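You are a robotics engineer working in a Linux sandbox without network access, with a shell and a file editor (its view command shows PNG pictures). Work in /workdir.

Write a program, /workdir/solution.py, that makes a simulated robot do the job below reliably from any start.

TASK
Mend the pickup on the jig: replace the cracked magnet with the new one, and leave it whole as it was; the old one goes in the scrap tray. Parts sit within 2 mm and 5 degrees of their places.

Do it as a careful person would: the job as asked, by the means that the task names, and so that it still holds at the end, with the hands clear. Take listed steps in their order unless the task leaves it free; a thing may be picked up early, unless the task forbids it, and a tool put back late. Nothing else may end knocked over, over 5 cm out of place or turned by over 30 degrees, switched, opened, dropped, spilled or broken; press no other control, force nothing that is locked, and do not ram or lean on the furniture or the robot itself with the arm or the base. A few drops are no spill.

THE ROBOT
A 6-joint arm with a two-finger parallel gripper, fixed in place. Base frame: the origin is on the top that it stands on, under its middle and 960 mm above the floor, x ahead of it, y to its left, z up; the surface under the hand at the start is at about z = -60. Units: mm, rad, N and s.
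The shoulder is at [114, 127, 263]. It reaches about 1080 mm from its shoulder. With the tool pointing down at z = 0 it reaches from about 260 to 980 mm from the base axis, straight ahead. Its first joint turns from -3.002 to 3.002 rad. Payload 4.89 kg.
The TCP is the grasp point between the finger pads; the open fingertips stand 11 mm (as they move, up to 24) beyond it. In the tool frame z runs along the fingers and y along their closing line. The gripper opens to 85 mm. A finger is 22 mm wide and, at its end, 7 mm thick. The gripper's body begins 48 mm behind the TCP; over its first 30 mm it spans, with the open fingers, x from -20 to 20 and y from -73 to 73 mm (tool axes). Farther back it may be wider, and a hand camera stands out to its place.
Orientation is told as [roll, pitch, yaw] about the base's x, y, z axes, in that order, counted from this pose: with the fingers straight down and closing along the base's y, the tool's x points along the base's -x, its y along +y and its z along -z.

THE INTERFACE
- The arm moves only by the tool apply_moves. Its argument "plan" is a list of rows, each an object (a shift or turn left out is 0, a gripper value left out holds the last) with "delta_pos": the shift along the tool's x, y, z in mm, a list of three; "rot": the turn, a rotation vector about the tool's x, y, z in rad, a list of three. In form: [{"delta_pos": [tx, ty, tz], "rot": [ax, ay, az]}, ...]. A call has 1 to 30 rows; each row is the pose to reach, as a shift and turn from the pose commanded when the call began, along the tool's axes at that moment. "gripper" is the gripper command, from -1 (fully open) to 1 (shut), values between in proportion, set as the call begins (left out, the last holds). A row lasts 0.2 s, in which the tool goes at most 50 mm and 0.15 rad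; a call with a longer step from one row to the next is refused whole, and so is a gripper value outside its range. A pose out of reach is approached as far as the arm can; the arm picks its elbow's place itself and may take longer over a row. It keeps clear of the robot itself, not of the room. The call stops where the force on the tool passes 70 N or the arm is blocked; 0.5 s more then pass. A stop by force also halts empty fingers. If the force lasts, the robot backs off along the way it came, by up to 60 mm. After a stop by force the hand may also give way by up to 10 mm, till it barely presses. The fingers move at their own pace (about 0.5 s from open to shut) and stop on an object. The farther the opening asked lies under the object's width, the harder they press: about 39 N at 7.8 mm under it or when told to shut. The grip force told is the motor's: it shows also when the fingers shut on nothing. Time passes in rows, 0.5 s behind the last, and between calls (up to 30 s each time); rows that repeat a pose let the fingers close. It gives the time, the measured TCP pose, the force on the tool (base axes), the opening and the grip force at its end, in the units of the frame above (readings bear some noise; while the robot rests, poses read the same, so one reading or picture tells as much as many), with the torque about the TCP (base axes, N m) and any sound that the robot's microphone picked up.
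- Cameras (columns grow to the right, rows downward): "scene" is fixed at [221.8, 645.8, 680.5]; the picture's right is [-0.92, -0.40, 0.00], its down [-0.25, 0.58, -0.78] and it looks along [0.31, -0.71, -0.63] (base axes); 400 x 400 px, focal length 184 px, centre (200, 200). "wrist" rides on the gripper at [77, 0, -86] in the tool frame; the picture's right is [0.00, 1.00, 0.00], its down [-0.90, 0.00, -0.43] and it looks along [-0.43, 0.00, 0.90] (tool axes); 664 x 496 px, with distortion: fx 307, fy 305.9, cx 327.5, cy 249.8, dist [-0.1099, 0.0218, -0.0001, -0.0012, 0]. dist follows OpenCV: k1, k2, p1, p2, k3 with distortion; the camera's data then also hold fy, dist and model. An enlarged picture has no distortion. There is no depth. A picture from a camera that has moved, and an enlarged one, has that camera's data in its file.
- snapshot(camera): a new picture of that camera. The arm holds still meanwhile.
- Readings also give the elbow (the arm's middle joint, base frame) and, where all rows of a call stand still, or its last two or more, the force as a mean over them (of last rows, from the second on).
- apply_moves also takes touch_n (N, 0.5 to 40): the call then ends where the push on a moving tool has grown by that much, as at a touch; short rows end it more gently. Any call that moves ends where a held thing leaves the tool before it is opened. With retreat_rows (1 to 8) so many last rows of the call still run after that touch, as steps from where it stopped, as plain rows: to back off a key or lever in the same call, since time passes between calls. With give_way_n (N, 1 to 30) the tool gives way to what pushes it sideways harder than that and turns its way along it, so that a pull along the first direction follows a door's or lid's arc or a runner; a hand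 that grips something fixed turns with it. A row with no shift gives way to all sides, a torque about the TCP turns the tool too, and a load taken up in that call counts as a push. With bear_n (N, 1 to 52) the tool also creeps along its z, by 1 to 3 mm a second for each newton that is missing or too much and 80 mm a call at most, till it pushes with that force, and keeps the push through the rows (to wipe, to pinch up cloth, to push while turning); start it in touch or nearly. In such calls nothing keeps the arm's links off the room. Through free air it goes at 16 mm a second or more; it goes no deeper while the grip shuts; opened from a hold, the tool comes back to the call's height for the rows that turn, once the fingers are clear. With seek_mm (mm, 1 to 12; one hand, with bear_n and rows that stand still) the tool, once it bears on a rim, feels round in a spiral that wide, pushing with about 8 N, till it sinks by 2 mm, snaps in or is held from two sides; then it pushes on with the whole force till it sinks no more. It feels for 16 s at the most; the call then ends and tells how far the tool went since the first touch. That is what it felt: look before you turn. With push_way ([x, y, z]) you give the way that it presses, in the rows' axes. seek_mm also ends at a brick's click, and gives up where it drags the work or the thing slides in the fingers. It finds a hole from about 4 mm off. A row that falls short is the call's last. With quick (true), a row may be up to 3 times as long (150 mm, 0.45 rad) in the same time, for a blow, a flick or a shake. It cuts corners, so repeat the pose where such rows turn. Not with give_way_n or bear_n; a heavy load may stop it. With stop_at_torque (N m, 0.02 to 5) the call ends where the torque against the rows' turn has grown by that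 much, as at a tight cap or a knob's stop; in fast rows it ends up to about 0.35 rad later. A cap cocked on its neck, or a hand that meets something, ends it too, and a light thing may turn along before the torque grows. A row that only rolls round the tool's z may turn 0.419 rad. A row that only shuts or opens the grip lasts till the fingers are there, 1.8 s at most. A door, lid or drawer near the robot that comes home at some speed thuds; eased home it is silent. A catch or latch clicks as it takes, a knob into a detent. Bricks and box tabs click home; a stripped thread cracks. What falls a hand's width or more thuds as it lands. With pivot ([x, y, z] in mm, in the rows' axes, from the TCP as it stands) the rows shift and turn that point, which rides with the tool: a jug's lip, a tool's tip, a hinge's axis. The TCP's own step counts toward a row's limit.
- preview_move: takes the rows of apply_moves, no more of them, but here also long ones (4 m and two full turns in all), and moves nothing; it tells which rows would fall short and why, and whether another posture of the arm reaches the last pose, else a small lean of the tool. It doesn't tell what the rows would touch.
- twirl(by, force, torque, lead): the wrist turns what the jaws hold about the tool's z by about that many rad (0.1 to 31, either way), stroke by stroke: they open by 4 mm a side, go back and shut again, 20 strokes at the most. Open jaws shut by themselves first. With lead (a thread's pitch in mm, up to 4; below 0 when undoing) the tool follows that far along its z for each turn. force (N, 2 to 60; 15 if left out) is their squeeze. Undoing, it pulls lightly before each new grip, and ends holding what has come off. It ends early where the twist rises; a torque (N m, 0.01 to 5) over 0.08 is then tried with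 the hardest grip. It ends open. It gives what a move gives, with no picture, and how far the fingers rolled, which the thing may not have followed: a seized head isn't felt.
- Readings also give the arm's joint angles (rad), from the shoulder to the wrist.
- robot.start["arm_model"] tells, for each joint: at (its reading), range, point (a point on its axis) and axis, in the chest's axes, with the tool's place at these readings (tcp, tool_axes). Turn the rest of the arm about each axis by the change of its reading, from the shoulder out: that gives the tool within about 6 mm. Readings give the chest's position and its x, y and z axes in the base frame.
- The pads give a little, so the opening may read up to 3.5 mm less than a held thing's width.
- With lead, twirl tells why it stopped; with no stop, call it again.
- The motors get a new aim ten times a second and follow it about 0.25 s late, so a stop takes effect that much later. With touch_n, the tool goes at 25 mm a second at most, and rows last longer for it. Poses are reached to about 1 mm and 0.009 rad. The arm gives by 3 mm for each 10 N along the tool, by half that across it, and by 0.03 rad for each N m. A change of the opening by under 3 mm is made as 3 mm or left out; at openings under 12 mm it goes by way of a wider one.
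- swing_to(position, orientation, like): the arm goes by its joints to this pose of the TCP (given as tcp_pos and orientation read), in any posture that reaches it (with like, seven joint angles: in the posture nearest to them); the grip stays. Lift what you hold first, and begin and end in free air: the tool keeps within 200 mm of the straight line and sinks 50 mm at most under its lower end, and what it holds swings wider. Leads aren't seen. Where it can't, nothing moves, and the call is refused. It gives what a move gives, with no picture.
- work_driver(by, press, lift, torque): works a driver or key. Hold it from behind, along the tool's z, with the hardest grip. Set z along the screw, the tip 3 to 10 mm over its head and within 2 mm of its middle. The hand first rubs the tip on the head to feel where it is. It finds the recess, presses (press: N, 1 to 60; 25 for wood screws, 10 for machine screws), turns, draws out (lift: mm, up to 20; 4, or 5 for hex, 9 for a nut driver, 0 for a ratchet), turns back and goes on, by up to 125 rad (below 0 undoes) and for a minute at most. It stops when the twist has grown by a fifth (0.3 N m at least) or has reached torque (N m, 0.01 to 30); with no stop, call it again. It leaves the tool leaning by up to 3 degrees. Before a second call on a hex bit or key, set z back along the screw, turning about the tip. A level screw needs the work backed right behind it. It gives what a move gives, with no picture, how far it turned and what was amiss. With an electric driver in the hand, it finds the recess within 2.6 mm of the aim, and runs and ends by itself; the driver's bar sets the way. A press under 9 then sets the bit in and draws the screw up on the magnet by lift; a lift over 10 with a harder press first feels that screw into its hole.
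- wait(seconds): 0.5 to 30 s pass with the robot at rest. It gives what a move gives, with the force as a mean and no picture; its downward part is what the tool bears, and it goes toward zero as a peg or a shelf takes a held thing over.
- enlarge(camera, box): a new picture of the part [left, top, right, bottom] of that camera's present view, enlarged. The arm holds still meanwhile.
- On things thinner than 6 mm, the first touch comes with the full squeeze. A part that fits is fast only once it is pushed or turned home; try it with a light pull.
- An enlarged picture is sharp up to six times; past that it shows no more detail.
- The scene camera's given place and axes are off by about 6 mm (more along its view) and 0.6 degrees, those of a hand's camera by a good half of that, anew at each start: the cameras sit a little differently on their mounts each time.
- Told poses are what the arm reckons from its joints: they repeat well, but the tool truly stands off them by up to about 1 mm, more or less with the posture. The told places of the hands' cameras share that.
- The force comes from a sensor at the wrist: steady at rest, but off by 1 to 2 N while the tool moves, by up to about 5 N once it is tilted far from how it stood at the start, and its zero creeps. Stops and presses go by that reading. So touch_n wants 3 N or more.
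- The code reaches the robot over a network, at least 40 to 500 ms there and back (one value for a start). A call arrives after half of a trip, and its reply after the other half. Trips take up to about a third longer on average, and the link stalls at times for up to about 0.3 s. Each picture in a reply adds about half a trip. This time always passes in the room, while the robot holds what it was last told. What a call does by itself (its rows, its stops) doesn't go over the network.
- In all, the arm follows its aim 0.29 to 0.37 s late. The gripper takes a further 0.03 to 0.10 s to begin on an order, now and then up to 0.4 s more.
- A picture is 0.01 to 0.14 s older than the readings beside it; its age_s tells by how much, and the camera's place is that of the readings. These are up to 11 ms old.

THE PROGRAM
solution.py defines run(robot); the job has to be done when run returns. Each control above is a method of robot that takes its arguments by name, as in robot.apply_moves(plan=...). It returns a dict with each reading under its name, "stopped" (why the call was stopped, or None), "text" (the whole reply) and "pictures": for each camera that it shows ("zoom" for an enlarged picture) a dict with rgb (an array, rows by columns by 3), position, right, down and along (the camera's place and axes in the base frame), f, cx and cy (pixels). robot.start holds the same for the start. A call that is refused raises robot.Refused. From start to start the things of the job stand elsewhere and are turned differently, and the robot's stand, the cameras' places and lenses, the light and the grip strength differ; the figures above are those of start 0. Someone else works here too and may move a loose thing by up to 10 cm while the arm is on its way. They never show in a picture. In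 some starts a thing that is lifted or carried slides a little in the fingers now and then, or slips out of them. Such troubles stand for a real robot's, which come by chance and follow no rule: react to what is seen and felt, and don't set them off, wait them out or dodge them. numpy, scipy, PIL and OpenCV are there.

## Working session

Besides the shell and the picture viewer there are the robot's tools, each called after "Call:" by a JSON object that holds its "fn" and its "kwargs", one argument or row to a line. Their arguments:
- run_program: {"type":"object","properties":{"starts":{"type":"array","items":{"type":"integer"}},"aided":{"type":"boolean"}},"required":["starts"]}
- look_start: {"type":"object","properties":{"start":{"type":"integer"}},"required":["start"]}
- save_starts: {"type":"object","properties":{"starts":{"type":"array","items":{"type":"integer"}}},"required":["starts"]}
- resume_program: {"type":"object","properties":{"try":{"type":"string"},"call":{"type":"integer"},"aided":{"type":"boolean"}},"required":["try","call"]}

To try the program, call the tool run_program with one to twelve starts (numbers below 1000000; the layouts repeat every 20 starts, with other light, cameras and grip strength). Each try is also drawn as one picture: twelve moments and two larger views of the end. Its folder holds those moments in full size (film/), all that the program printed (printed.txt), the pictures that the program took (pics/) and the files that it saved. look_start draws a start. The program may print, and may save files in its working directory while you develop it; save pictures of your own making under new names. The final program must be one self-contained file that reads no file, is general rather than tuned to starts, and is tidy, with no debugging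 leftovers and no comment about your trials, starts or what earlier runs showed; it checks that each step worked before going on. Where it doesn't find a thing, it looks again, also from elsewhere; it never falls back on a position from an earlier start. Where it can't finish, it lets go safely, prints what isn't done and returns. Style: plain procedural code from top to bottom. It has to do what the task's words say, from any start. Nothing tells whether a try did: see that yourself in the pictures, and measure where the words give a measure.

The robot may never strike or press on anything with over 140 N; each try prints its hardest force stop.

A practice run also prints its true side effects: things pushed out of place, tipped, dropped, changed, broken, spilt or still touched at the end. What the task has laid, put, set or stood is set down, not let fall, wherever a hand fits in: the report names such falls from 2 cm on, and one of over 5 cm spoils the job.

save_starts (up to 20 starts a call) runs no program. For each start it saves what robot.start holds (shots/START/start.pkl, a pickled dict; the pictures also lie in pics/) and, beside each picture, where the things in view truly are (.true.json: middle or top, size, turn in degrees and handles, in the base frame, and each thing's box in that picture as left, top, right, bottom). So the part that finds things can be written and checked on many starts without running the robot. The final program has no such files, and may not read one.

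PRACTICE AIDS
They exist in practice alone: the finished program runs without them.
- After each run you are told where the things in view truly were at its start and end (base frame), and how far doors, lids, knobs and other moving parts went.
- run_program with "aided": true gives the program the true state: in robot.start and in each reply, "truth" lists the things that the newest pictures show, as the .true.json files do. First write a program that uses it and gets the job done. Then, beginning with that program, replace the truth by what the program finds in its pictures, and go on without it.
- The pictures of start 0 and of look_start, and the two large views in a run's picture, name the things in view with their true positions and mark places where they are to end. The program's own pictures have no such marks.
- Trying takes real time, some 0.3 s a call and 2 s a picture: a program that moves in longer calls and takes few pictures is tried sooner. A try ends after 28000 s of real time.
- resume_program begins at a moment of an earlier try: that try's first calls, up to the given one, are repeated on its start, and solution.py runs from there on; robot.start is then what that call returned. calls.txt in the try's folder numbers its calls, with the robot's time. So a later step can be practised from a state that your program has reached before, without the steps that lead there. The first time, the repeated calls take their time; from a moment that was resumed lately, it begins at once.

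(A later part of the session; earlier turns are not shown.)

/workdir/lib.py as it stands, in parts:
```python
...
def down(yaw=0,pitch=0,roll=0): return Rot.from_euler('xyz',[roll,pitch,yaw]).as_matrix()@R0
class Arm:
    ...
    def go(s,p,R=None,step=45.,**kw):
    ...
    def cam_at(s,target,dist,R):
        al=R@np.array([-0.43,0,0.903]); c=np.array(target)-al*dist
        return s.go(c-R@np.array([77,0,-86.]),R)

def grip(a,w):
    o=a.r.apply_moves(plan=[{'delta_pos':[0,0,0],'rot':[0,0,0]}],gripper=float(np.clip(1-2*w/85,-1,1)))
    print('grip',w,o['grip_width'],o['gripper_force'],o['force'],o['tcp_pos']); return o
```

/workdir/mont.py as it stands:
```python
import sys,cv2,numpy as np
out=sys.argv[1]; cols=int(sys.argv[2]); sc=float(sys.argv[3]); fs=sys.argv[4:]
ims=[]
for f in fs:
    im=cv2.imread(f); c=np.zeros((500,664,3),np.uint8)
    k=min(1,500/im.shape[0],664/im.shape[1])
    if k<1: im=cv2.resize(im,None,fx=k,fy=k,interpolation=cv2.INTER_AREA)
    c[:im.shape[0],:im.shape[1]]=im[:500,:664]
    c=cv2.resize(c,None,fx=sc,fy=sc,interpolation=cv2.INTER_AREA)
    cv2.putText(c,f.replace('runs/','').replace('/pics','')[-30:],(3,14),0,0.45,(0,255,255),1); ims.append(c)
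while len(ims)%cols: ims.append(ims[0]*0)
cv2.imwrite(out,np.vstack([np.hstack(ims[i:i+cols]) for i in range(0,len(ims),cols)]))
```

Call:
{"fn": "resume_program", "kwargs": {
  "try": "runs/005_start0",
  "call": 97
}}

```text
start 0: the program ran to its end; ended at 233 s after 77 calls; force stops 0; side effects: none; picture: runs/007_start0/film.png
truly, at the start (base frame, mm): new magnet middle [453.0, 242.0, -57.0], turned -118.0 degrees; pickup cover middle [555.0, 160.0, -30.0], turned 180.0 degrees; hum scrap top [334.0, 122.0, -56.0], turned -158.0 degrees; sponge middle [540.0, -100.0, -44.0]; maple offcut middle [360.0, -120.0, -50.0], turned 180.0 degrees; scrap tray middle [334.0, 122.0, -46.0], turned -158.0 degrees; pickup chart middle [655.0, 32.0, -32.0], turned 180.0 degrees; open tin of wax middle [480.0, -240.0, -52.0], turned 180.0 degrees; rewound cream pickup middle [701.0, -113.0, -51.0], turned 174.0 degrees; masking tape middle [360.0, -340.0, -47.0], turned 180.0 degrees; magnet rest middle [705.0, 200.0, -53.0], turned 180.0 degrees
truly, at the end (base frame, mm): new magnet middle [453.0, 242.0, -57.0], turned -118.0 degrees; black coil middle [470.0, 160.0, -49.0], turned 180.0 degrees; cream coil middle [470.0, 110.0, -54.0], turned 180.0 degrees; pickup cover middle [555.0, 244.0, -51.0], turned -180.0 degrees; cracked magnet middle [334.0, 123.0, -53.0], turned -180.0 degrees; hum scrap top [334.0, 122.0, -56.0], turned -158.0 degrees; magnet rest middle [705.0, 200.0, -53.0], turned 180.0 degrees; pickup chart middle [655.0, 32.0, -32.0], turned 180.0 degrees; scrap tray middle [334.0, 122.0, -46.0], turned -158.0 degrees; sponge middle [540.0, -100.0, -44.0]; maple offcut middle [360.0, -120.0, -50.0], turned 180.0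 degrees; open tin of wax middle [480.0, -240.0, -52.0], turned 180.0 degrees
-0.005, 0.002, 0.004] [0.3, -0.2, -0.5] 12.4 stopped in row 6: the  []
offset -1 0
go [554. 160. -17.] -> [554.6, 160.2, -12.0] [-0.005, 0.002, 0.004] [0.4, 0.1, 0.8] 12.4 stopped in row 11: the []
offset -1.5 0
go [553.5 160.  -17. ] -> [552.9, 159.5, -12.0] [-0.005, 0.002, 0.004] [0.7, 0.0, 0.9] 12.4 stopped in row 9: the  []
offset 0 0.5
go [555.  160.5 -17. ] -> [554.9, 160.3, -14.1] [-0.005, 0.002, 0.004] [0.3, -0.3, 0.4] 12.4 stopped in row 10: the []
offset 0 1
go [555. 161. -17.] -> [555.1, 161.6, -9.2] [-0.005, 0.002, 0.004] [0.6, -0.6, 0.0] 12.4 stopped in row 6: the  []
offset 0 1.5
go [555.  161.5 -17. ] -> [554.8, 161.7, -9.2] [-0.005, 0.002, 0.004] [0.6, -0.5, 0.3] 12.4 stopped in row 7: the  []
offset 0 -0.5
go [555.  159.5 -17. ] -> [555.0, 159.3, -9.5] [-0.005, 0.002, 0.004] [0.4, -0.1, 0.3] 12.4 stopped in row 7: the  []
offset 0 -1
go [555. 159. -17.] -> [555.1, 159.3, -9.3] [-0.005, 0.002, 0.004] [0.3, -0.3, 0.3] 12.4 stopped in row 8: the  []
offset 0 -1.5
go [555.  158.5 -17. ] -> [554.9, 158.4, -9.3] [-0.005, 0.002, 0.004] [0.5, 0.0, 0.6] 12.4 stopped in row 7: the  []
offset 0 0
go [555. 160. -17.] -> [555.3, 159.7, -13.8] [-0.005, 0.002, 0.004] [0.1, 0.0, 0.4] 12.4 stopped in row 10: the []
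go [555. 160.  30.] -> [553.5, 160.1, 29.6] [-0.005, 0.002, 0.004] [0.1, -0.1, -1.0] 12.4  []
go [334. 122.  30.] -> [333.0, 122.8, 29.5] [-0.005, 0.002, 0.004] [0.6, -0.4, -0.9] 12.4  []
go [334. 122. -40.] -> [333.5, 122.8, -31.2] [-0.005, 0.0, 0.004] [0.4, -0.2, 0.0] 12.4 stopped in row 14: the []
grip 25 25.2 0.0 [0.1, 0.0, -0.3] [333.4, 122.8, -31.3]
go [334. 122.  40.] -> [332.9, 121.7, 40.0] [-0.005, -0.002, 0.003] [0.4, -0.8, -0.6] 25.2  []
grip 85 84.8 0.0 [0.5, -0.7, -0.4] [333.1, 121.7, 40.0]
go [587.6 160.   44.3] -> [588.0, 158.8, 44.6] [0.004, 0.445, 0.002] [0.0, 0.3, -0.8] 84.8  []
go [563.2 160.   23.5] -> [563.3, 158.7, 23.5] [0.004, 0.0, 0.0] [0.4, -0.1, 0.0] 84.8  []
go [555.  168.2  23.5] -> [555.2, 167.1, 23.6] [0.002, 0.0, 1.569] [0.7, -0.3, -0.2] 84.8  []
go [555.  151.8  23.5] -> [555.4, 150.9, 23.7] [0.0, 0.0, -1.58] [0.1, 0.0, -0.4] 84.8  []
go [555.  194.9  22.9] -> [555.2, 193.8, 22.7] [0.003, -0.597, -1.573] [-0.6, -0.5, 0.5] 84.8  []
go [520.1 160.   22.9] -> [519.8, 159.3, 23.3] [0.0, -0.606, -0.003] [0.3, -0.7, 0.2] 84.8  []
go [560.7 154.1  23.5] -> [560.4, 153.0, 23.5] [0.006, -0.002, -0.806] [0.1, -0.2, -0.2] 84.8  []
go [560.7 165.9  23.5] -> [560.9, 165.1, 22.8] [0.005, 0.0, 0.794] [0.6, -0.6, -0.2] 84.8  []
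```

```bash
cd /workdir; cut -c1-130 runs/007_start0/printed.txt | head -18; ls runs/007_start0/pics/*zoom.png | tail -13;  python3 mont.py m.png 3 0.75 $(ls runs/007_start0/pics/*zoom.png | tail -13|head -5) $(ls runs/007_start0/pics/*zoom.png | tail -8|head -1)  $(ls runs/007_start0/pics/*zoom.png | tail -4|head -3)
```

```text
go [555. 160.  30.] -> [555.7, 160.4, 29.9] [-0.002, 0.002, 0.004] [0.6, -0.3, 0.0] 85.2  []
grip 24 24.0 0.1 [0.8, -0.4, -0.1] [555.7, 160.5, 29.7]
go [555. 160.  -5.] -> [555.7, 160.2, -5.1] [-0.002, 0.002, 0.004] [0.6, -0.9, 0.1] 24.0  []
go [555. 160. -20.] -> [555.8, 160.1, -15.1] [-0.002, 0.002, 0.004] [0.2, -0.7, 0.5] 24.0 stopped in row 13: the []
go [555.  160.  -14.3] -> [555.0, 159.5, -14.1] [-0.002, 0.002, 0.004] [0.2, -0.4, -0.2] 24.0  []
grip 0 12.4 38.3 [0.2, -0.6, -0.3] [555.0, 159.5, -14.1]
go [555. 160.  -4.] -> [554.9, 159.8, -3.6] [-0.002, 0.002, 0.004] [0.3, -0.3, -1.0] 12.4  []
offset 0 0
go [555. 160. -17.] -> [555.5, 159.7, -13.9] [-0.002, 0.002, 0.004] [0.5, -0.3, 0.2] 12.4 stopped in row 11: the []
offset 0.5 0
go [555.5 160.  -17. ] -> [555.2, 160.0, -14.0] [-0.002, 0.002, 0.004] [0.1, -0.2, 0.2] 12.4 stopped in row 10: the []
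offset 1 0
go [556. 160. -17.] -> [555.9, 160.1, -12.1] [-0.001, -0.003, 0.003] [0.2, -0.5, 0.3] 12.4 stopped in row 10: the []
offset 1.5 0
go [556.5 160.  -17. ] -> [556.2, 160.3, -12.4] [-0.002, -0.007, 0.004] [0.3, -0.4, 0.4] 12.4 stopped in row 10: the []
offset 2 0
go [557. 160. -17.] -> [557.4, 159.4, -9.4] [-0.005, 0.002, 0.004] [0.3, -0.2, -0.5] 12.4 stopped in row 6: the  []
offset -1 0
runs/007_start0/pics/124_zoom.png
runs/007_start0/pics/126_zoom.png
runs/007_start0/pics/131_zoom.png
runs/007_start0/pics/133_zoom.png
runs/007_start0/pics/184_zoom.png
runs/007_start0/pics/193_zoom.png
runs/007_start0/pics/195_zoom.png
runs/007_start0/pics/197_zoom.png
runs/007_start0/pics/199_zoom.png
runs/007_start0/pics/202_zoom.png
runs/007_start0/pics/204_zoom.png
runs/007_start0/pics/206_zoom.png
runs/007_start0/pics/208_zoom.png
```

View /workdir/m.png

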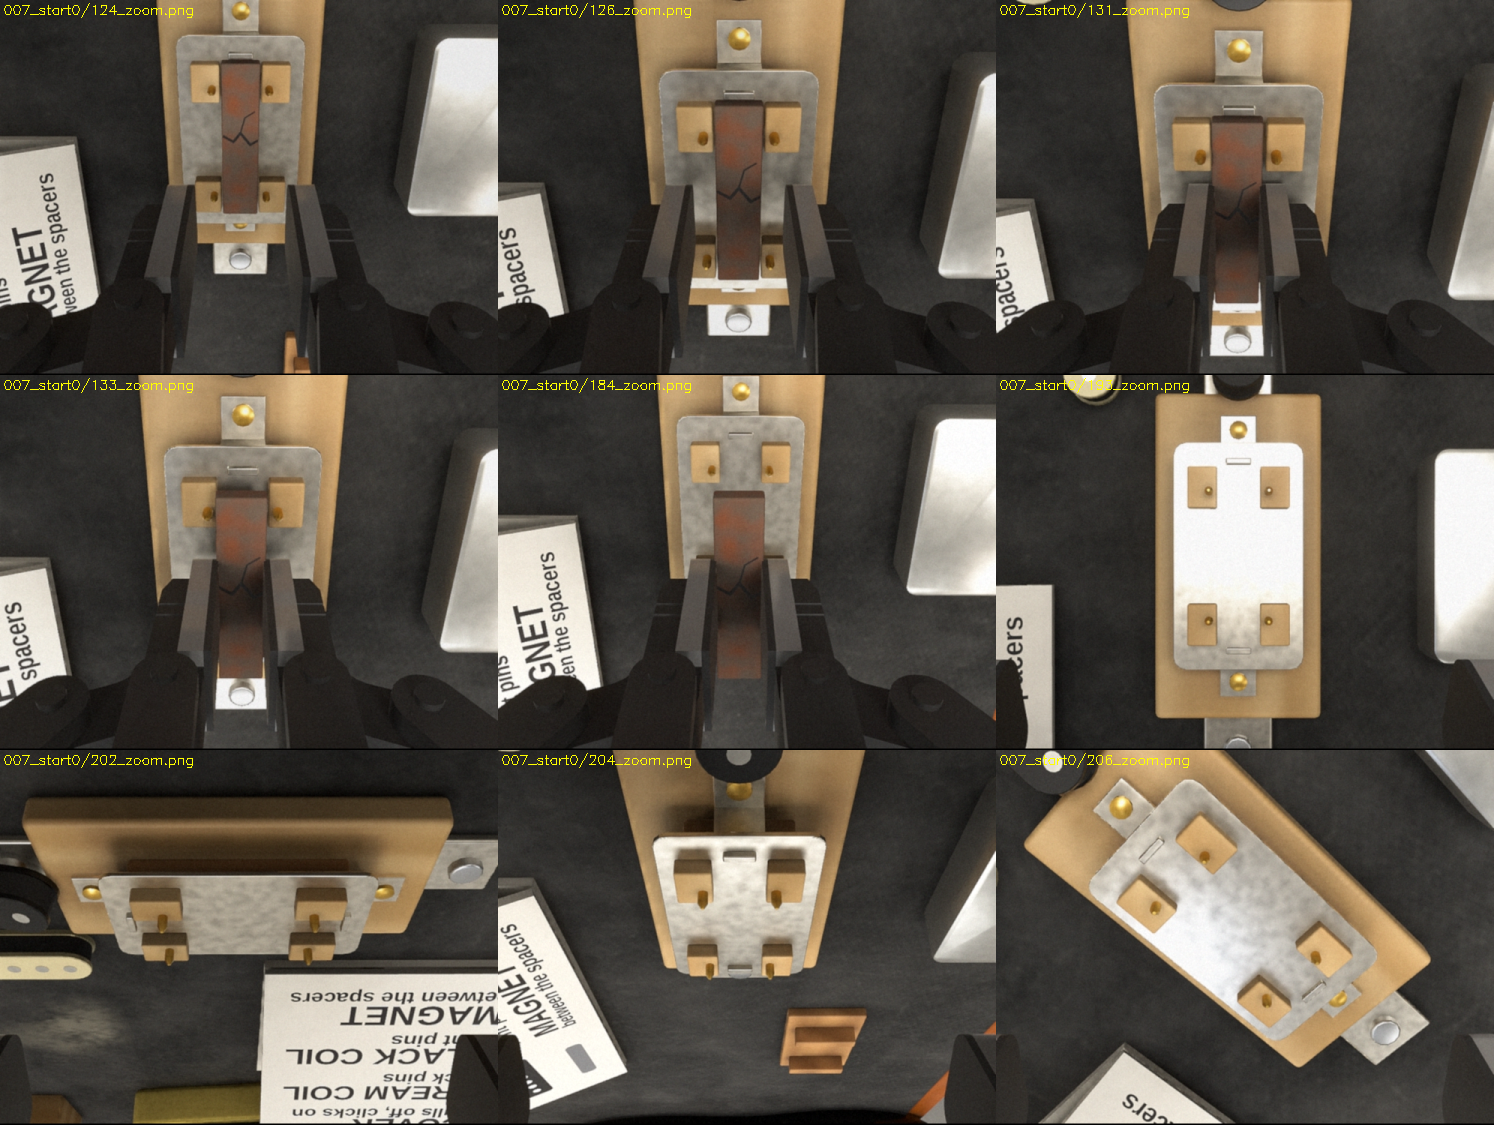

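```bash
cd /workdir; cat lib.py > solution.py; cat >> solution.py <<'E'
def run(robot):
    a=Arm(robot)
    x,y=555.2,159.7
    a.go([x,y,10],down(0))
    robot.enlarge(camera='wrist',box=[200,170,456,410])
    a.go([x,y,4],down(0))
    robot.enlarge(camera='wrist',box=[200,170,456,410])
    for dx,dy in [(0,0),(1,0),(1.5,0),(2,0),(3,0),(-1,0),(-1.5,0),(-2,0),(0,0.5),(0,1),(0,1.5),(0,2),(0,-1),(0,-1.5),(0,0)]:
        print('offset',dx,dy)
        a.v=False; a.go([x+dx,y+dy,5]); a.v=True
        a.go([x+dx,y+dy,-14],step=1,touch_n=4)
        if (dx,dy)==(0,0): robot.enlarge(camera='wrist',box=[200,170,456,410])
        if (dx,dy)==(0,0) and 0: break
        p=a.p.copy()
        a.v=False; a.go([x+dx,y+dy,5]); a.v=True
    a.go([x,y,-14],step=1,touch_n=4)
    for k in range(8):
        a.go(a.p+[0,0,-0.8])
    robot.enlarge(camera='wrist',box=[200,170,456,410])
    a.go([x,y,-12.5])
    grip(a,55)
    a.go([x,y,30])
E
```

```text
(no output)
```

Call:
{"fn": "resume_program", "kwargs": {
  "try": "runs/004_start0",
  "call": 50
}}

```text
start 0: the program ran to its end; ended at 152 s after 64 calls; force stops 0; side effects: none; picture: runs/008_start0/film.png
truly, at the start (base frame, mm): new magnet middle [453.0, 242.0, -57.0], turned -118.0 degrees; pickup cover middle [555.0, 160.0, -30.0], turned 180.0 degrees; hum scrap top [334.0, 122.0, -56.0], turned -158.0 degrees; sponge middle [540.0, -100.0, -44.0]; maple offcut middle [360.0, -120.0, -50.0], turned 180.0 degrees; scrap tray middle [334.0, 122.0, -46.0], turned -158.0 degrees; pickup chart middle [655.0, 32.0, -32.0], turned 180.0 degrees; open tin of wax middle [480.0, -240.0, -52.0], turned 180.0 degrees; rewound cream pickup middle [701.0, -113.0, -51.0], turned 174.0 degrees; masking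 tape middle [360.0, -340.0, -47.0], turned 180.0 degrees; magnet rest middle [705.0, 200.0, -53.0], turned 180.0 degrees
truly, at the end (base frame, mm): new magnet middle [453.0, 242.0, -57.0], turned -118.0 degrees; pickup cover middle [555.0, 160.0, -29.0], turned -180.0 degrees; hum scrap top [334.0, 122.0, -56.0], turned -158.0 degrees; magnet rest middle [705.0, 200.0, -53.0], turned 180.0 degrees; pickup chart middle [655.0, 32.0, -32.0], turned 180.0 degrees; scrap tray middle [334.0, 122.0, -46.0], turned -158.0 degrees; sponge middle [540.0, -100.0, -44.0]; rewound cream pickup middle [701.0, -113.0, -51.0], turned 174.0 degrees; maple offcut middle [360.0, -120.0, -50.0], turned 180.0 degrees; open tin of wax middle [480.0, -240.0, -52.0], turned 180.0 degrees; solder reel middle [810.0, -190.0, -45.0], turned 180.0 degrees
opped in row 20: the []
offset 3 0
go [558.2 159.7 -14. ] -> [558.8, 159.8, 3.0] [0.002, 0.0, 0.0] [0.3, -0.2, 0.1] 40.4 stopped in row 4: the  []
offset -1 0
go [554.2 159.7 -14. ] -> [554.3, 160.0, 3.1] [0.002, 0.0, 0.0] [0.2, -0.5, -0.5] 40.4 stopped in row 5: the  []
offset -1.5 0
go [553.7 159.7 -14. ] -> [553.5, 159.4, 3.0] [0.002, -0.005, 0.0] [-0.1, -0.1, 0.4] 40.4 stopped in row 6: the  []
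offset -2 0
go [553.2 159.7 -14. ] -> [553.9, 159.2, 3.1] [-0.002, 0.002, 0.0] [0.3, -0.3, 0.4] 40.4 stopped in row 5: the  []
offset 0 0.5
go [555.2 160.2 -14. ] -> [554.7, 160.5, 2.8] [-0.002, 0.002, 0.0] [0.3, -0.2, 0.4] 40.4 stopped in row 5: the  []
offset 0 1
go [555.2 160.7 -14. ] -> [555.5, 160.7, 2.8] [-0.002, 0.002, 0.0] [0.4, -0.6, 0.3] 40.4 stopped in row 5: the  []
offset 0 1.5
go [555.2 161.2 -14. ] -> [555.5, 161.4, 3.1] [-0.002, 0.002, 0.0] [0.3, -0.4, 0.3] 40.4 stopped in row 5: the  []
offset 0 2
go [555.2 161.7 -14. ] -> [554.4, 161.3, 3.0] [-0.002, 0.002, 0.0] [0.2, -0.4, 0.8] 40.4 stopped in row 5: the  []
offset 0 -1
go [555.2 158.7 -14. ] -> [555.5, 159.5, -11.4] [-0.002, 0.002, 0.0] [-0.2, 0.2, 0.3] 40.4 stopped in row 19: the []
offset 0 -1.5
go [555.2 158.2 -14. ] -> [555.5, 158.5, 2.9] [-0.002, 0.002, 0.0] [0.1, -0.7, 0.0] 40.4 stopped in row 5: the  []
offset 0 0
go [555.2 159.7 -14. ] -> [555.2, 159.4, -11.3] [-0.002, 0.002, 0.0] [0.5, 0.1, 0.9] 40.4 stopped in row 19: the []
go [555.2 159.7 -14. ] -> [555.5, 159.7, -11.2] [-0.002, 0.002, 0.0] [0.4, -0.1, 0.2] 40.4 stopped in row 18: the []
go [555.5 159.7 -12. ] -> [555.3, 159.6, -11.3] [0.0, 0.0, 0.0] [2.4, 1.2, 2.3] 40.4  []
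go [555.5 159.7 -12.8] -> [555.3, 159.7, -11.4] [0.0, 0.002, 0.0] [0.2, 0.2, 5.7] 40.4  []
go [555.5 159.7 -13.6] -> [555.4, 159.7, -11.4] [0.0, 0.002, 0.0] [0.5, 0.2, 5.7] 40.4  []
go [555.5 159.7 -14.4] -> [555.5, 159.7, -11.4] [0.0, 0.002, 0.0] [-0.5, -0.1, 8.1] 40.4  []
go [555.5 159.7 -15.2] -> [555.5, 159.6, -11.4] [0.0, 0.0, 0.0] [0.9, 1.1, 10.4] 40.4  []
go [555.5 159.7 -16. ] -> [555.5, 159.5, -11.4] [0.0, 0.0, 0.0] [0.8, 0.8, 10.5] 40.4  []
go [555.5 159.7 -16.8] -> [555.5, 159.5, -11.5] [0.0, 0.0, 0.0] [0.1, 1.2, 13.2] 40.4  []
go [555.5 159.7 -17.6] -> [555.6, 159.5, -11.5] [0.0, 0.0, 0.0] [-0.6, 1.1, 15.7] 40.4  []
go [555.2 159.7 -12.5] -> [555.4, 159.5, -11.3] [0.0, 0.0, 0.0] [2.3, 1.6, 3.1] 40.4  []
grip 55 55.2 0.0 [0.5, 0.0, 0.2] [555.3, 159.6, -11.3]
go [555.2 159.7  30. ] -> [554.5, 159.3, 29.5] [0.0, 0.002, 0.0] [0.3, -0.5, -0.6] 55.2  []
```

```bash
cd /workdir; cut -c1-130 runs/008_start0/printed.txt | head -12;  python3 mont.py m.png 3 0.75 $(ls runs/008_start0/pics/*zoom.png | tail -5|head -3)
```

```text
go [555.2 159.7  10. ] -> [555.2, 159.3, 10.0] [0.002, 0.0, 0.0] [0.4, -0.3, -0.1] 40.4  []
go [555.2 159.7   4. ] -> [555.4, 159.7, 3.6] [0.002, 0.0, 0.0] [0.3, -0.5, -0.2] 40.4  []
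offset 0 0
go [555.2 159.7 -14. ] -> [555.8, 159.8, -11.5] [0.002, 0.0, 0.0] [0.3, -0.3, 0.4] 40.4 stopped in row 19: the []
offset 1 0
go [556.2 159.7 -14. ] -> [556.0, 159.9, -11.5] [0.002, 0.0, 0.0] [-0.2, -0.1, 0.3] 40.4 stopped in row 20: the []
offset 1.5 0
go [556.7 159.7 -14. ] -> [557.2, 159.0, 3.0] [0.002, 0.0, 0.0] [0.5, -0.4, -0.3] 40.4 stopped in row 4: the  []
offset 2 0
go [557.2 159.7 -14. ] -> [556.0, 159.8, -11.4] [0.002, 0.0, 0.0] [-1.2, -0.5, 0.0] 40.4 stopped in row 20: the []
offset 3 0
go [558.2 159.7 -14. ] -> [558.8, 159.8, 3.0] [0.002, 0.0, 0.0] [0.3, -0.2, 0.1] 40.4 stopped in row 4: the  []
```

View /workdir/m.png

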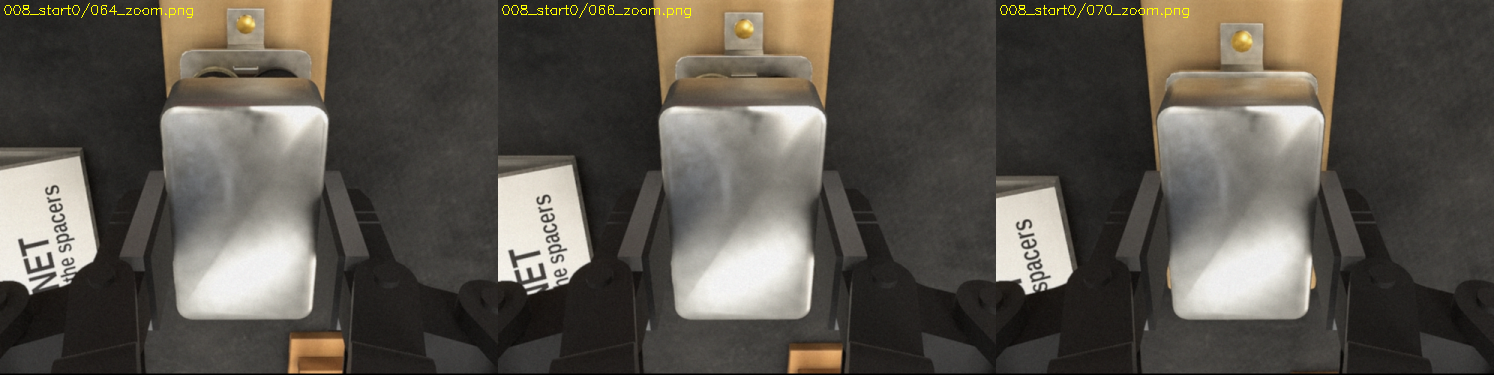

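```bash
cd /workdir; tail -6 runs/008_start0/calls.txt; cat lib.py > solution.py; cat >> solution.py <<'E'
def run(robot):
    a=Arm(robot)
    for k in range(9):
        o=a.go(a.p+[0,0,-0.8])
        if 'heard' in o['text']: print(o['text']); break
    robot.enlarge(camera='wrist',box=[200,170,456,410])
    a.go(a.p+[0,0,6])
    a.go(a.p+[0,0,2])
    a.go(a.p+[0,0,2])
    for k in range(8):
        o=a.go(a.p+[0,0,0.8])
        if 'heard' in o['text']: print(o['text']); break
E
```

```text
109 147.1 s apply_moves
110 148.1 s apply_moves
111 148.2 s enlarge
112 149.2 s apply_moves
113 150.8 s apply_moves
114 151.8 s apply_moves
```

Call:
{"fn": "resume_program", "kwargs": {
  "try": "runs/008_start0",
  "call": 111
}}

```text
start 0: the program ran to its end; ended at 158 s after 11 calls; force stops 0; side effects: hum cover is still touched; picture: runs/009_start0/film.png
truly, at the start (base frame, mm): new magnet middle [453.0, 242.0, -57.0], turned -118.0 degrees; pickup cover middle [555.0, 160.0, -30.0], turned 180.0 degrees; hum scrap top [334.0, 122.0, -56.0], turned -158.0 degrees; sponge middle [540.0, -100.0, -44.0]; maple offcut middle [360.0, -120.0, -50.0], turned 180.0 degrees; scrap tray middle [334.0, 122.0, -46.0], turned -158.0 degrees; pickup chart middle [655.0, 32.0, -32.0], turned 180.0 degrees; open tin of wax middle [480.0, -240.0, -52.0], turned 180.0 degrees; rewound cream pickup middle [701.0, -113.0, -51.0], turned 174.0 degrees; masking tape middle [360.0, -340.0, -47.0], turned 180.0 degrees; magnet rest middle [705.0, 200.0, -53.0], turned 180.0 degrees
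truly, at the end (base frame, mm): new magnet middle [453.0, 242.0, -57.0], turned -118.0 degrees; pickup cover middle [554.0, 160.0, -23.0], turned -180.0 degrees; hum scrap top [334.0, 122.0, -56.0], turned -158.0 degrees; magnet rest middle [705.0, 200.0, -53.0], turned 180.0 degrees; pickup chart middle [655.0, 32.0, -32.0], turned 180.0 degrees; scrap tray middle [334.0, 122.0, -46.0], turned -158.0 degrees; sponge middle [540.0, -100.0, -44.0]; rewound cream pickup middle [701.0, -113.0, -51.0], turned 174.0 degrees; maple offcut middle [360.0, -120.0, -50.0], turned 180.0 degrees; open tin of wax middle [480.0, -240.0, -52.0], turned 180.0 degrees; solder reel middle [810.0, -190.0, -45.0], turned 180.0 degrees
go [555.3 159.4 -12.5] -> [555.4, 159.4, -11.8] [0.0, 0.0, 0.0] [-0.9, 1.1, 18.2] 40.4  []
go [555.3 159.4 -13.3] -> [555.2, 159.9, -12.8] [0.002, 0.0, 0.0] [-2.1, 2.4, 19.3] 40.4  ['heard: snap']
time: 150.2
tcp_pos: [555.2, 159.9, -12.8]
orientation: [0.002, 0.0, 0.0]
force: [-2.1, 2.4, 19.3]
torque: [0.07, 0.15, -0.02]
grip_width: 40.4
gripper_force: 39.0
joint angles: [0.051, 0.672, 0.0, 2.108, 2.779, 1.569, 0.051]
elbow: [324.2, 21.1, 596.0]
joints allow a turn about the tool's z of: [2.967, -2.967]
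chest position: [0.1, 0.1, 263.1]
chest axes: [[1.0, 0.0, 0.0003], [0.0, 1.0, 0.0001], [-0.0003, -0.0001, 1.0]]
heard: snap
go [555.3 159.4  -7.3] -> [555.2, 159.9, -12.8] [0.0, 0.0, 0.0] [3.4, 1.6, 2.1] 40.4  []
go [555.3 159.4  -5.3] -> [555.2, 159.9, -12.8] [0.0, 0.0, 0.0] [4.9, 1.6, -3.4] 40.4  []
go [555.3 159.4  -3.3] -> [555.2, 159.9, -12.8] [0.0, 0.0, 0.0] [6.5, 2.0, -8.8] 40.4  []
go [555.3 159.4  -2.5] -> [555.2, 159.9, -12.8] [0.0, 0.0, 0.0] [7.3, 1.9, -11.5] 40.4  []
go [555.3 159.4  -1.7] -> [555.2, 159.9, -12.8] [0.0, 0.0, 0.0] [8.3, 2.0, -14.1] 40.4  []
go [555.3 159.4  -0.9] -> [555.2, 159.9, -12.8] [0.0, 0.0, 0.0] [8.3, 2.2, -14.3] 40.4  []
go [ 5.553e+02  1.594e+02 -1.000e-01] -> [555.2, 159.9, -12.8] [0.0, 0.0, 0.0] [9.3, 2.1, -16.9] 40.4  []
go [555.3 159.4   0.7] -> [554.3, 159.5, -5.7] [-0.002, 0.003, 0.0] [0.4, -0.1, -0.8] 40.4  ['heard: pop']
time: 158.1
tcp_pos: [554.3, 159.5, -5.7]
orientation: [-0.002, 0.003, 0.0]
force: [0.4, -0.1, -0.8]
torque: [0.01, 0.04, -0.03]
grip_width: 40.4
gripper_force: 39.0
joint angles: [0.052, 0.651, 0.0, 2.112, 2.759, 1.573, 0.052]
elbow: [317.2, 20.0, 600.9]
joints allow a turn about the tool's z of: [2.967, -2.967]
chest position: [0.2, 0.1, 263.1]
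chest axes: [[1.0, 0.0, 0.0], [0.0, 1.0, 0.0], [0.0, 0.0, 1.0]]
heard: pop
```

```bash
cd /workdir; cat lib.py > solution.py; cat >> solution.py <<'E'
def run(robot):
    a=Arm(robot); a.v=False
    R=Rot.from_euler('z',-np.pi/2).as_matrix()@down(0,0.17)
    a.go([620,170,330],R)
    o=robot.snapshot(camera='wrist')
    T={t['name']:t for t in robot.start['truth']+o['truth']}
    c=np.array(T['pickup cover']['centre'])
    a.go([c[0],c[1]+10,140],R)
    o=robot.snapshot(camera='wrist')
    T.update({t['name']:t for t in o['truth']})
    m=np.array(T['new magnet']['centre'])
    a.cam_at(m,190,down(-np.pi/2))
    o=robot.enlarge(camera='wrist',box=[200,150,456,342])
    T.update({t['name']:t for t in o['truth']})
    pickle.dump(T,open('truth.pkl','wb'))
    print(T['new magnet'])
E
```

```text
(no output)
```

Call:
{"fn": "run_program", "kwargs": {
  "starts": [0,1,2,3,4,5,6,7,8,9],
  "aided": true
}}

```text
start 0: the program ran to its end; ended at 7 s after 6 calls; force stops 0; side effects: none; picture: runs/010_start0/film.png
truly, at the start (base frame, mm): new magnet middle [453.0, 242.0, -57.0], turned -118.0 degrees; pickup cover middle [555.0, 160.0, -30.0], turned 180.0 degrees; hum scrap top [334.0, 122.0, -56.0], turned -158.0 degrees; sponge middle [540.0, -100.0, -44.0]; maple offcut middle [360.0, -120.0, -50.0], turned 180.0 degrees; scrap tray middle [334.0, 122.0, -46.0], turned -158.0 degrees; pickup chart middle [655.0, 32.0, -32.0], turned 180.0 degrees; open tin of wax middle [480.0, -240.0, -52.0], turned 180.0 degrees; rewound cream pickup middle [701.0, -113.0, -51.0], turned 174.0 degrees; masking tape middle [360.0, -340.0, -47.0], turned 180.0 degrees; magnet rest middle [705.0, 200.0, -53.0], turned 180.0 degrees
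truly, at the end (base frame, mm): new magnet middle [453.0, 242.0, -57.0], turned -118.0 degrees; pickup cover middle [555.0, 160.0, -30.0], turned 180.0 degrees; hum scrap top [334.0, 122.0, -56.0], turned -158.0 degrees; scrap tray middle [334.0, 122.0, -46.0], turned -158.0 degrees; magnet rest middle [705.0, 200.0, -53.0], turned 180.0 degrees; pickup chart middle [655.0, 32.0, -32.0], turned 180.0 degrees; maple offcut middle [360.0, -120.0, -50.0], turned 180.0 degrees
truly, parts that move: tone knob turns from 0 (shut) to 280 (open) degrees: 140 at the start, 140 to 140 on the way, 140 at the end
{'name': 'new magnet', 'centre': [453.0, 242.0, -57.0], 'size': [57.0, 12.0, 5.0], 'yaw': -118.0, 'tilt': 0, 'foot_top_z': [-60.0, -55.0]}

start 1: the program ran to its end; ended at 9 s after 6 calls; force stops 0; side effects: none; picture: runs/010_start1/film.png
truly, at the start (base frame, mm): new magnet middle [698.0, 256.0, -57.0], turned 139.0 degrees; pickup cover middle [605.0, 160.0, -30.0], turned 180.0 degrees; hum scrap top [371.0, 97.0, -56.0], turned 174.0 degrees
truly, at the end (base frame, mm): new magnet middle [698.0, 256.0, -57.0], turned 139.0 degrees; pickup cover middle [605.0, 160.0, -30.0], turned 180.0 degrees; hum scrap top [371.0, 97.0, -56.0], turned 174.0 degrees; magnet rest middle [755.0, 200.0, -53.0], turned 180.0 degrees; pickup chart middle [705.0, 32.0, -32.0], turned 180.0 degrees; scrap tray middle [371.0, 97.0, -46.0], turned 174.0 degrees; sponge middle [590.0, -100.0, -44.0]; guitar body middle [1125.0, 189.0, -31.0], turned -168.0 degrees
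truly, parts that move: tone knob turns from 0 (shut) to 280 (open) degrees: 140 at the start, 140 to 140 on the way, 140 at the end
{'name': 'new magnet', 'centre': [698.0, 256.0, -57.0], 'size': [57.0, 12.0, 5.0], 'yaw': 139.0, 'tilt': 0, 'foot_top_z': [-60.0, -55.0]}

start 2: the program ran to its end; ended at 7 s after 6 calls; force stops 0; side effects: none; picture: runs/010_start2/film.png
truly, at the start (base frame, mm): new magnet middle [887.0, 175.0, -55.0], turned -61.0 degrees; pickup cover middle [755.0, 160.0, -30.0], turned -180.0 degrees; hum scrap top [575.0, 56.0, -56.0], turned -142.0 degrees; maple offcut middle [560.0, -120.0, -50.0], turned -180.0 degrees; scrap tray middle [575.0, 56.0, -46.0], turned -142.0 degrees; open tin of wax middle [680.0, -240.0, -52.0], turned -180.0 degrees; sponge middle [740.0, -100.0, -44.0]; masking tape middle [560.0, -340.0, -47.0], turned -180.0 degrees
truly, at the end (base frame, mm): new magnet middle [887.0, 175.0, -55.0], turned -61.0 degrees; pickup cover middle [755.0, 160.0, -30.0], turned -180.0 degrees; hum scrap top [575.0, 56.0, -56.0], turned -142.0 degrees; magnet rest middle [887.0, 138.0, -53.0], turned 178.0 degrees; pickup chart middle [855.0, 32.0, -32.0], turned -180.0 degrees; rewound cream pickup middle [901.0, -113.0, -51.0], turned 174.0 degrees; sponge middle [740.0, -100.0, -44.0]; scrap tray middle [575.0, 56.0, -46.0], turned -142.0 degrees; guitar body middle [1275.0, 190.0, -31.0], turned -167.0 degrees; solder reel middle [1010.0, -190.0, -45.0], turned 180.0 degrees
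truly, parts that move: tone knob turns from 0 (shut) to 280 (open) degrees: 140 at the start, 140 to 140 on the way, 140 at the end
{'name': 'new magnet', 'centre': [887.0, 175.0, -55.0], 'size': [57.0, 12.0, 5.0], 'yaw': -61.0, 'tilt': 6, 'foot_top_z': [-60.0, -49.0]}

start 3: the program ran to its end; ended at 7 s after 6 calls; force stops 0; side effects: none; picture: runs/010_start3/film.png
truly, at the start (base frame, mm): new magnet middle [619.0, 92.0, -50.0], turned 32.0 degrees; pickup cover middle [555.0, 110.0, -30.0], turned 180.0 degrees; hum scrap top [390.0, 99.0, -56.0], turned -166.0 degrees; scrap tray middle [390.0, 99.0, -46.0], turned -166.0 degrees; magnet rest middle [705.0, 150.0, -53.0], turned 180.0 degrees; pickup chart middle [655.0, -18.0, -32.0], turned 180.0 degrees
truly, at the end (base frame, mm): new magnet middle [619.0, 92.0, -50.0], turned 32.0 degrees; pickup cover middle [555.0, 110.0, -30.0], turned 180.0 degrees; hum scrap top [390.0, 99.0, -56.0], turned -166.0 degrees; magnet rest middle [705.0, 150.0, -53.0], turned 180.0 degrees; pickup chart middle [655.0, -18.0, -32.0], turned 180.0 degrees; scrap tray middle [390.0, 99.0, -46.0], turned -166.0 degrees; sponge middle [540.0, -150.0, -44.0]; rewound cream pickup middle [701.0, -163.0, -51.0], turned 174.0 degrees; maple offcut middle [360.0, -170.0, -50.0], turned 180.0 degrees; open tin of wax middle [480.0, -290.0, -52.0], turned 180.0 degrees; guitar body middle [1075.0, 140.0, -31.0], turned -167.0 degrees
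truly, parts that move: tone knob turns from 0 (shut) to 280 (open) degrees: 140 at the start, 140 to 140 on the way, 140 at the end
{'name': 'new magnet', 'centre': [619.0, 92.0, -50.0], 'size': [57.0, 12.0, 5.0], 'yaw': 32.0, 'tilt': 16, 'foot_top_z': [-60.0, -40.0]}

start 4: the program ran to its end; ended at 8 s after 6 calls; force stops 0; side effects: none; picture: runs/010_start4/film.png
truly, at the start (base frame, mm): new magnet middle [811.0, 187.0, -55.0], turned 108.0 degrees; pickup cover middle [655.0, 160.0, -30.0], turned 180.0 degrees; hum scrap top [418.0, 134.0, -56.0], turned 162.0 degrees; scrap tray middle [418.0, 134.0, -46.0], turned 162.0 degrees
truly, at the end (base frame, mm): new magnet middle [811.0, 187.0, -55.0], turned 108.0 degrees; pickup cover middle [655.0, 160.0, -30.0], turned 180.0 degrees; hum scrap top [418.0, 134.0, -56.0], turned 162.0 degrees; magnet rest middle [830.0, 153.0, -53.0], turned -150.0 degrees; pickup chart middle [755.0, 31.0, -32.0], turned 180.0 degrees; tone knob middle [1063.0, 57.0, -4.0], turned to 140.0 degrees (shut 0.0, open 280.0); rewound cream pickup middle [801.0, -113.0, -51.0], turned 174.0 degrees; guitar body middle [1175.0, 189.0, -31.0], turned -168.0 degrees; sponge middle [640.0, -100.0, -44.0]; scrap tray middle [418.0, 134.0, -46.0], turned 162.0 degrees; solder reel middle [910.0, -191.0, -45.0], turned 180.0 degrees
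truly, parts that move: tone knob turns from 0 (shut) to 280 (open) degrees: 140 at the start, 140 to 140 on the way, 140 at the end
{'name': 'new magnet', 'centre': [811.0, 187.0, -55.0], 'size': [57.0, 12.0, 5.0], 'yaw': 108.0, 'tilt': 6, 'foot_top_z': [-60.0, -49.0]}

start 5: the program ran to its end; ended at 7 s after 6 calls; force stops 0; side effects: none; picture: runs/010_start5/film.png
truly, at the start (base frame, mm): new magnet middle [568.0, 247.0, -57.0], turned -121.0 degrees; pickup cover middle [655.0, 160.0, -30.0], turned 180.0 degrees; hum scrap top [486.0, 134.0, -56.0], turned 159.0 degrees; scrap tray middle [486.0, 134.0, -46.0], turned 159.0 degrees
truly, at the end (base frame, mm): new magnet middle [568.0, 247.0, -57.0], turned -121.0 degrees; pickup cover middle [655.0, 160.0, -30.0], turned 180.0 degrees; hum scrap top [486.0, 134.0, -56.0], turned 159.0 degrees; scrap tray middle [486.0, 134.0, -46.0], turned 159.0 degrees; magnet rest middle [805.0, 200.0, -53.0], turned 180.0 degrees; pickup chart middle [755.0, 31.0, -32.0], turned 180.0 degrees; sponge middle [640.0, -100.0, -44.0]; maple offcut middle [460.0, -120.0, -50.0], turned 180.0 degrees
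truly, parts that move: tone knob turns from 0 (shut) to 280 (open) degrees: 140 at the start, 140 to 140 on the way, 140 at the end
{'name': 'new magnet', 'centre': [568.0, 247.0, -57.0], 'size': [57.0, 12.0, 5.0], 'yaw': -121.0, 'tilt': 0, 'foot_top_z': [-60.0, -55.0]}

start 6: the program ran to its end; ended at 7 s after 6 calls; force stops 0; side effects: none; picture: runs/010_start6/film.png
truly, at the start (base frame, mm): new magnet middle [638.0, 297.0, -57.0], turned -150.0 degrees; pickup cover middle [605.0, 210.0, -30.0], turned 180.0 degrees; hum scrap top [445.0, 173.0, -56.0], turned -154.0 degrees
truly, at the end (base frame, mm): new magnet middle [638.0, 297.0, -57.0], turned -150.0 degrees; pickup cover middle [605.0, 210.0, -30.0], turned 180.0 degrees; hum scrap top [445.0, 173.0, -56.0], turned -154.0 degrees; magnet rest middle [755.0, 250.0, -53.0], turned 180.0 degrees; pickup chart middle [705.0, 82.0, -32.0], turned 180.0 degrees; scrap tray middle [445.0, 173.0, -46.0], turned -154.0 degrees; sponge middle [590.0, -50.0, -44.0]; rewound cream pickup middle [751.0, -63.0, -51.0], turned 174.0 degrees; maple offcut middle [410.0, -70.0, -50.0], turned 180.0 degrees
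truly, parts that move: tone knob turns from 0 (shut) to 280 (open) degrees: 140 at the start, 140 to 140 on the way, 140 at the end
{'name': 'new magnet', 'centre': [638.0, 297.0, -57.0], 'size': [57.0, 12.0, 5.0], 'yaw': -150.0, 'tilt': 0, 'foot_top_z': [-60.0, -55.0]}

start 7: the program ran to its end; ended at 9 s after 6 calls; force stops 0; side effects: none; picture: runs/010_start7/film.png
truly, at the start (base frame, mm): new magnet middle [664.0, 297.0, -53.0], turned 142.0 degrees; pickup cover middle [555.0, 260.0, -30.0], turned 180.0 degrees; hum scrap top [387.0, 178.0, -56.0], turned 176.0 degrees; scrap tray middle [387.0, 178.0, -46.0], turned 176.0 degrees; magnet rest middle [694.0, 318.0, -53.0], turned -164.0 degrees; pickup chart middle [655.0, 132.0, -32.0], turned 180.0 degrees; sponge middle [540.0, 0.0, -44.0]
truly, at the end (base frame, mm): new magnet middle [664.0, 297.0, -53.0], turned 142.0 degrees; pickup cover middle [555.0, 260.0, -30.0], turned 180.0 degrees; hum scrap top [387.0, 178.0, -56.0], turned 176.0 degrees; magnet rest middle [694.0, 318.0, -53.0], turned -164.0 degrees; pickup chart middle [655.0, 132.0, -32.0], turned 180.0 degrees; scrap tray middle [387.0, 178.0, -46.0], turned 176.0 degrees; rewound cream pickup middle [701.0, -13.0, -51.0], turned 174.0 degrees; sponge middle [540.0, 0.0, -44.0]; guitar body middle [1075.0, 289.0, -31.0], turned -168.0 degrees; solder reel middle [810.0, -91.0, -45.0], turned 180.0 degrees
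truly, parts that move: tone knob turns from 0 (shut) to 280 (open) degrees: 140 at the start, 140 to 140 on the way, 140 at the end
{'name': 'new magnet', 'centre': [664.0, 297.0, -53.0], 'size': [57.0, 12.0, 5.0], 'yaw': 142.0, 'tilt': 0, 'foot_top_z': [-55.0, -50.0]}

start 8: the program ran to its end; ended at 7 s after 6 calls; force stops 0; side effects: none; picture: runs/010_start8/film.png
truly, at the start (base frame, mm): new magnet middle [813.0, 276.0, -57.0], turned -88.0 degrees; pickup cover middle [755.0, 210.0, -30.0], turned 180.0 degrees; hum scrap top [523.0, 132.0, -56.0], turned -160.0 degrees
truly, at the end (base frame, mm): new magnet middle [813.0, 276.0, -57.0], turned -88.0 degrees; pickup cover middle [755.0, 210.0, -30.0], turned 180.0 degrees; hum scrap top [523.0, 132.0, -56.0], turned -160.0 degrees; magnet rest middle [905.0, 250.0, -53.0], turned 180.0 degrees; pickup chart middle [855.0, 81.0, -32.0], turned 180.0 degrees; scrap tray middle [523.0, 132.0, -46.0], turned -160.0 degrees; sponge middle [740.0, -50.0, -44.0]; rewound cream pickup middle [901.0, -63.0, -51.0], turned 174.0 degrees; guitar body middle [1275.0, 239.0, -31.0], turned -168.0 degrees; maple offcut middle [560.0, -70.0, -50.0], turned 180.0 degrees
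truly, parts that move: tone knob turns from 0 (shut) to 280 (open) degrees: 140 at the start, 140 to 140 on the way, 140 at the end
{'name': 'new magnet', 'centre': [813.0, 276.0, -57.0], 'size': [57.0, 12.0, 5.0], 'yaw': -88.0, 'tilt': 0, 'foot_top_z': [-60.0, -55.0]}

start 9: the program ran to its end; ended at 8 s after 6 calls; force stops 0; side effects: none; picture: runs/010_start9/film.png
truly, at the start (base frame, mm): new magnet middle [603.0, 254.0, -57.0], turned -40.0 degrees; pickup cover middle [655.0, 160.0, -30.0], turned 180.0 degrees; hum scrap top [415.0, 44.0, -56.0], turned 165.0 degrees; open tin of wax middle [580.0, -240.0, -52.0], turned 180.0 degrees; masking tape middle [460.0, -340.0, -47.0], turned 180.0 degrees; sponge middle [640.0, -100.0, -44.0]; maple offcut middle [460.0, -120.0, -50.0], turned 180.0 degrees; rewound cream pickup middle [801.0, -113.0, -51.0], turned 174.0 degrees; scrap tray middle [415.0, 44.0, -46.0], turned 165.0 degrees; pickup chart middle [755.0, 32.0, -32.0], turned 180.0 degrees
truly, at the end (base frame, mm): new magnet middle [603.0, 254.0, -57.0], turned -40.0 degrees; pickup cover middle [655.0, 160.0, -30.0], turned 180.0 degrees; hum scrap top [415.0, 44.0, -56.0], turned 165.0 degrees; magnet rest middle [805.0, 200.0, -53.0], turned 180.0 degrees; pickup chart middle [755.0, 32.0, -32.0], turned 180.0 degrees; scrap tray middle [415.0, 44.0, -46.0], turned 165.0 degrees; sponge middle [640.0, -100.0, -44.0]; maple offcut middle [460.0, -120.0, -50.0], turned 180.0 degrees; rewound cream pickup middle [801.0, -113.0, -51.0], turned 174.0 degrees
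truly, parts that move: tone knob turns from 0 (shut) to 280 (open) degrees: 140 at the start, 140 to 140 on the way, 140 at the end
{'name': 'new magnet', 'centre': [603.0, 254.0, -57.0], 'size': [57.0, 12.0, 5.0], 'yaw': -40.0, 'tilt': 0, 'foot_top_z': [-60.0, -55.0]}
```

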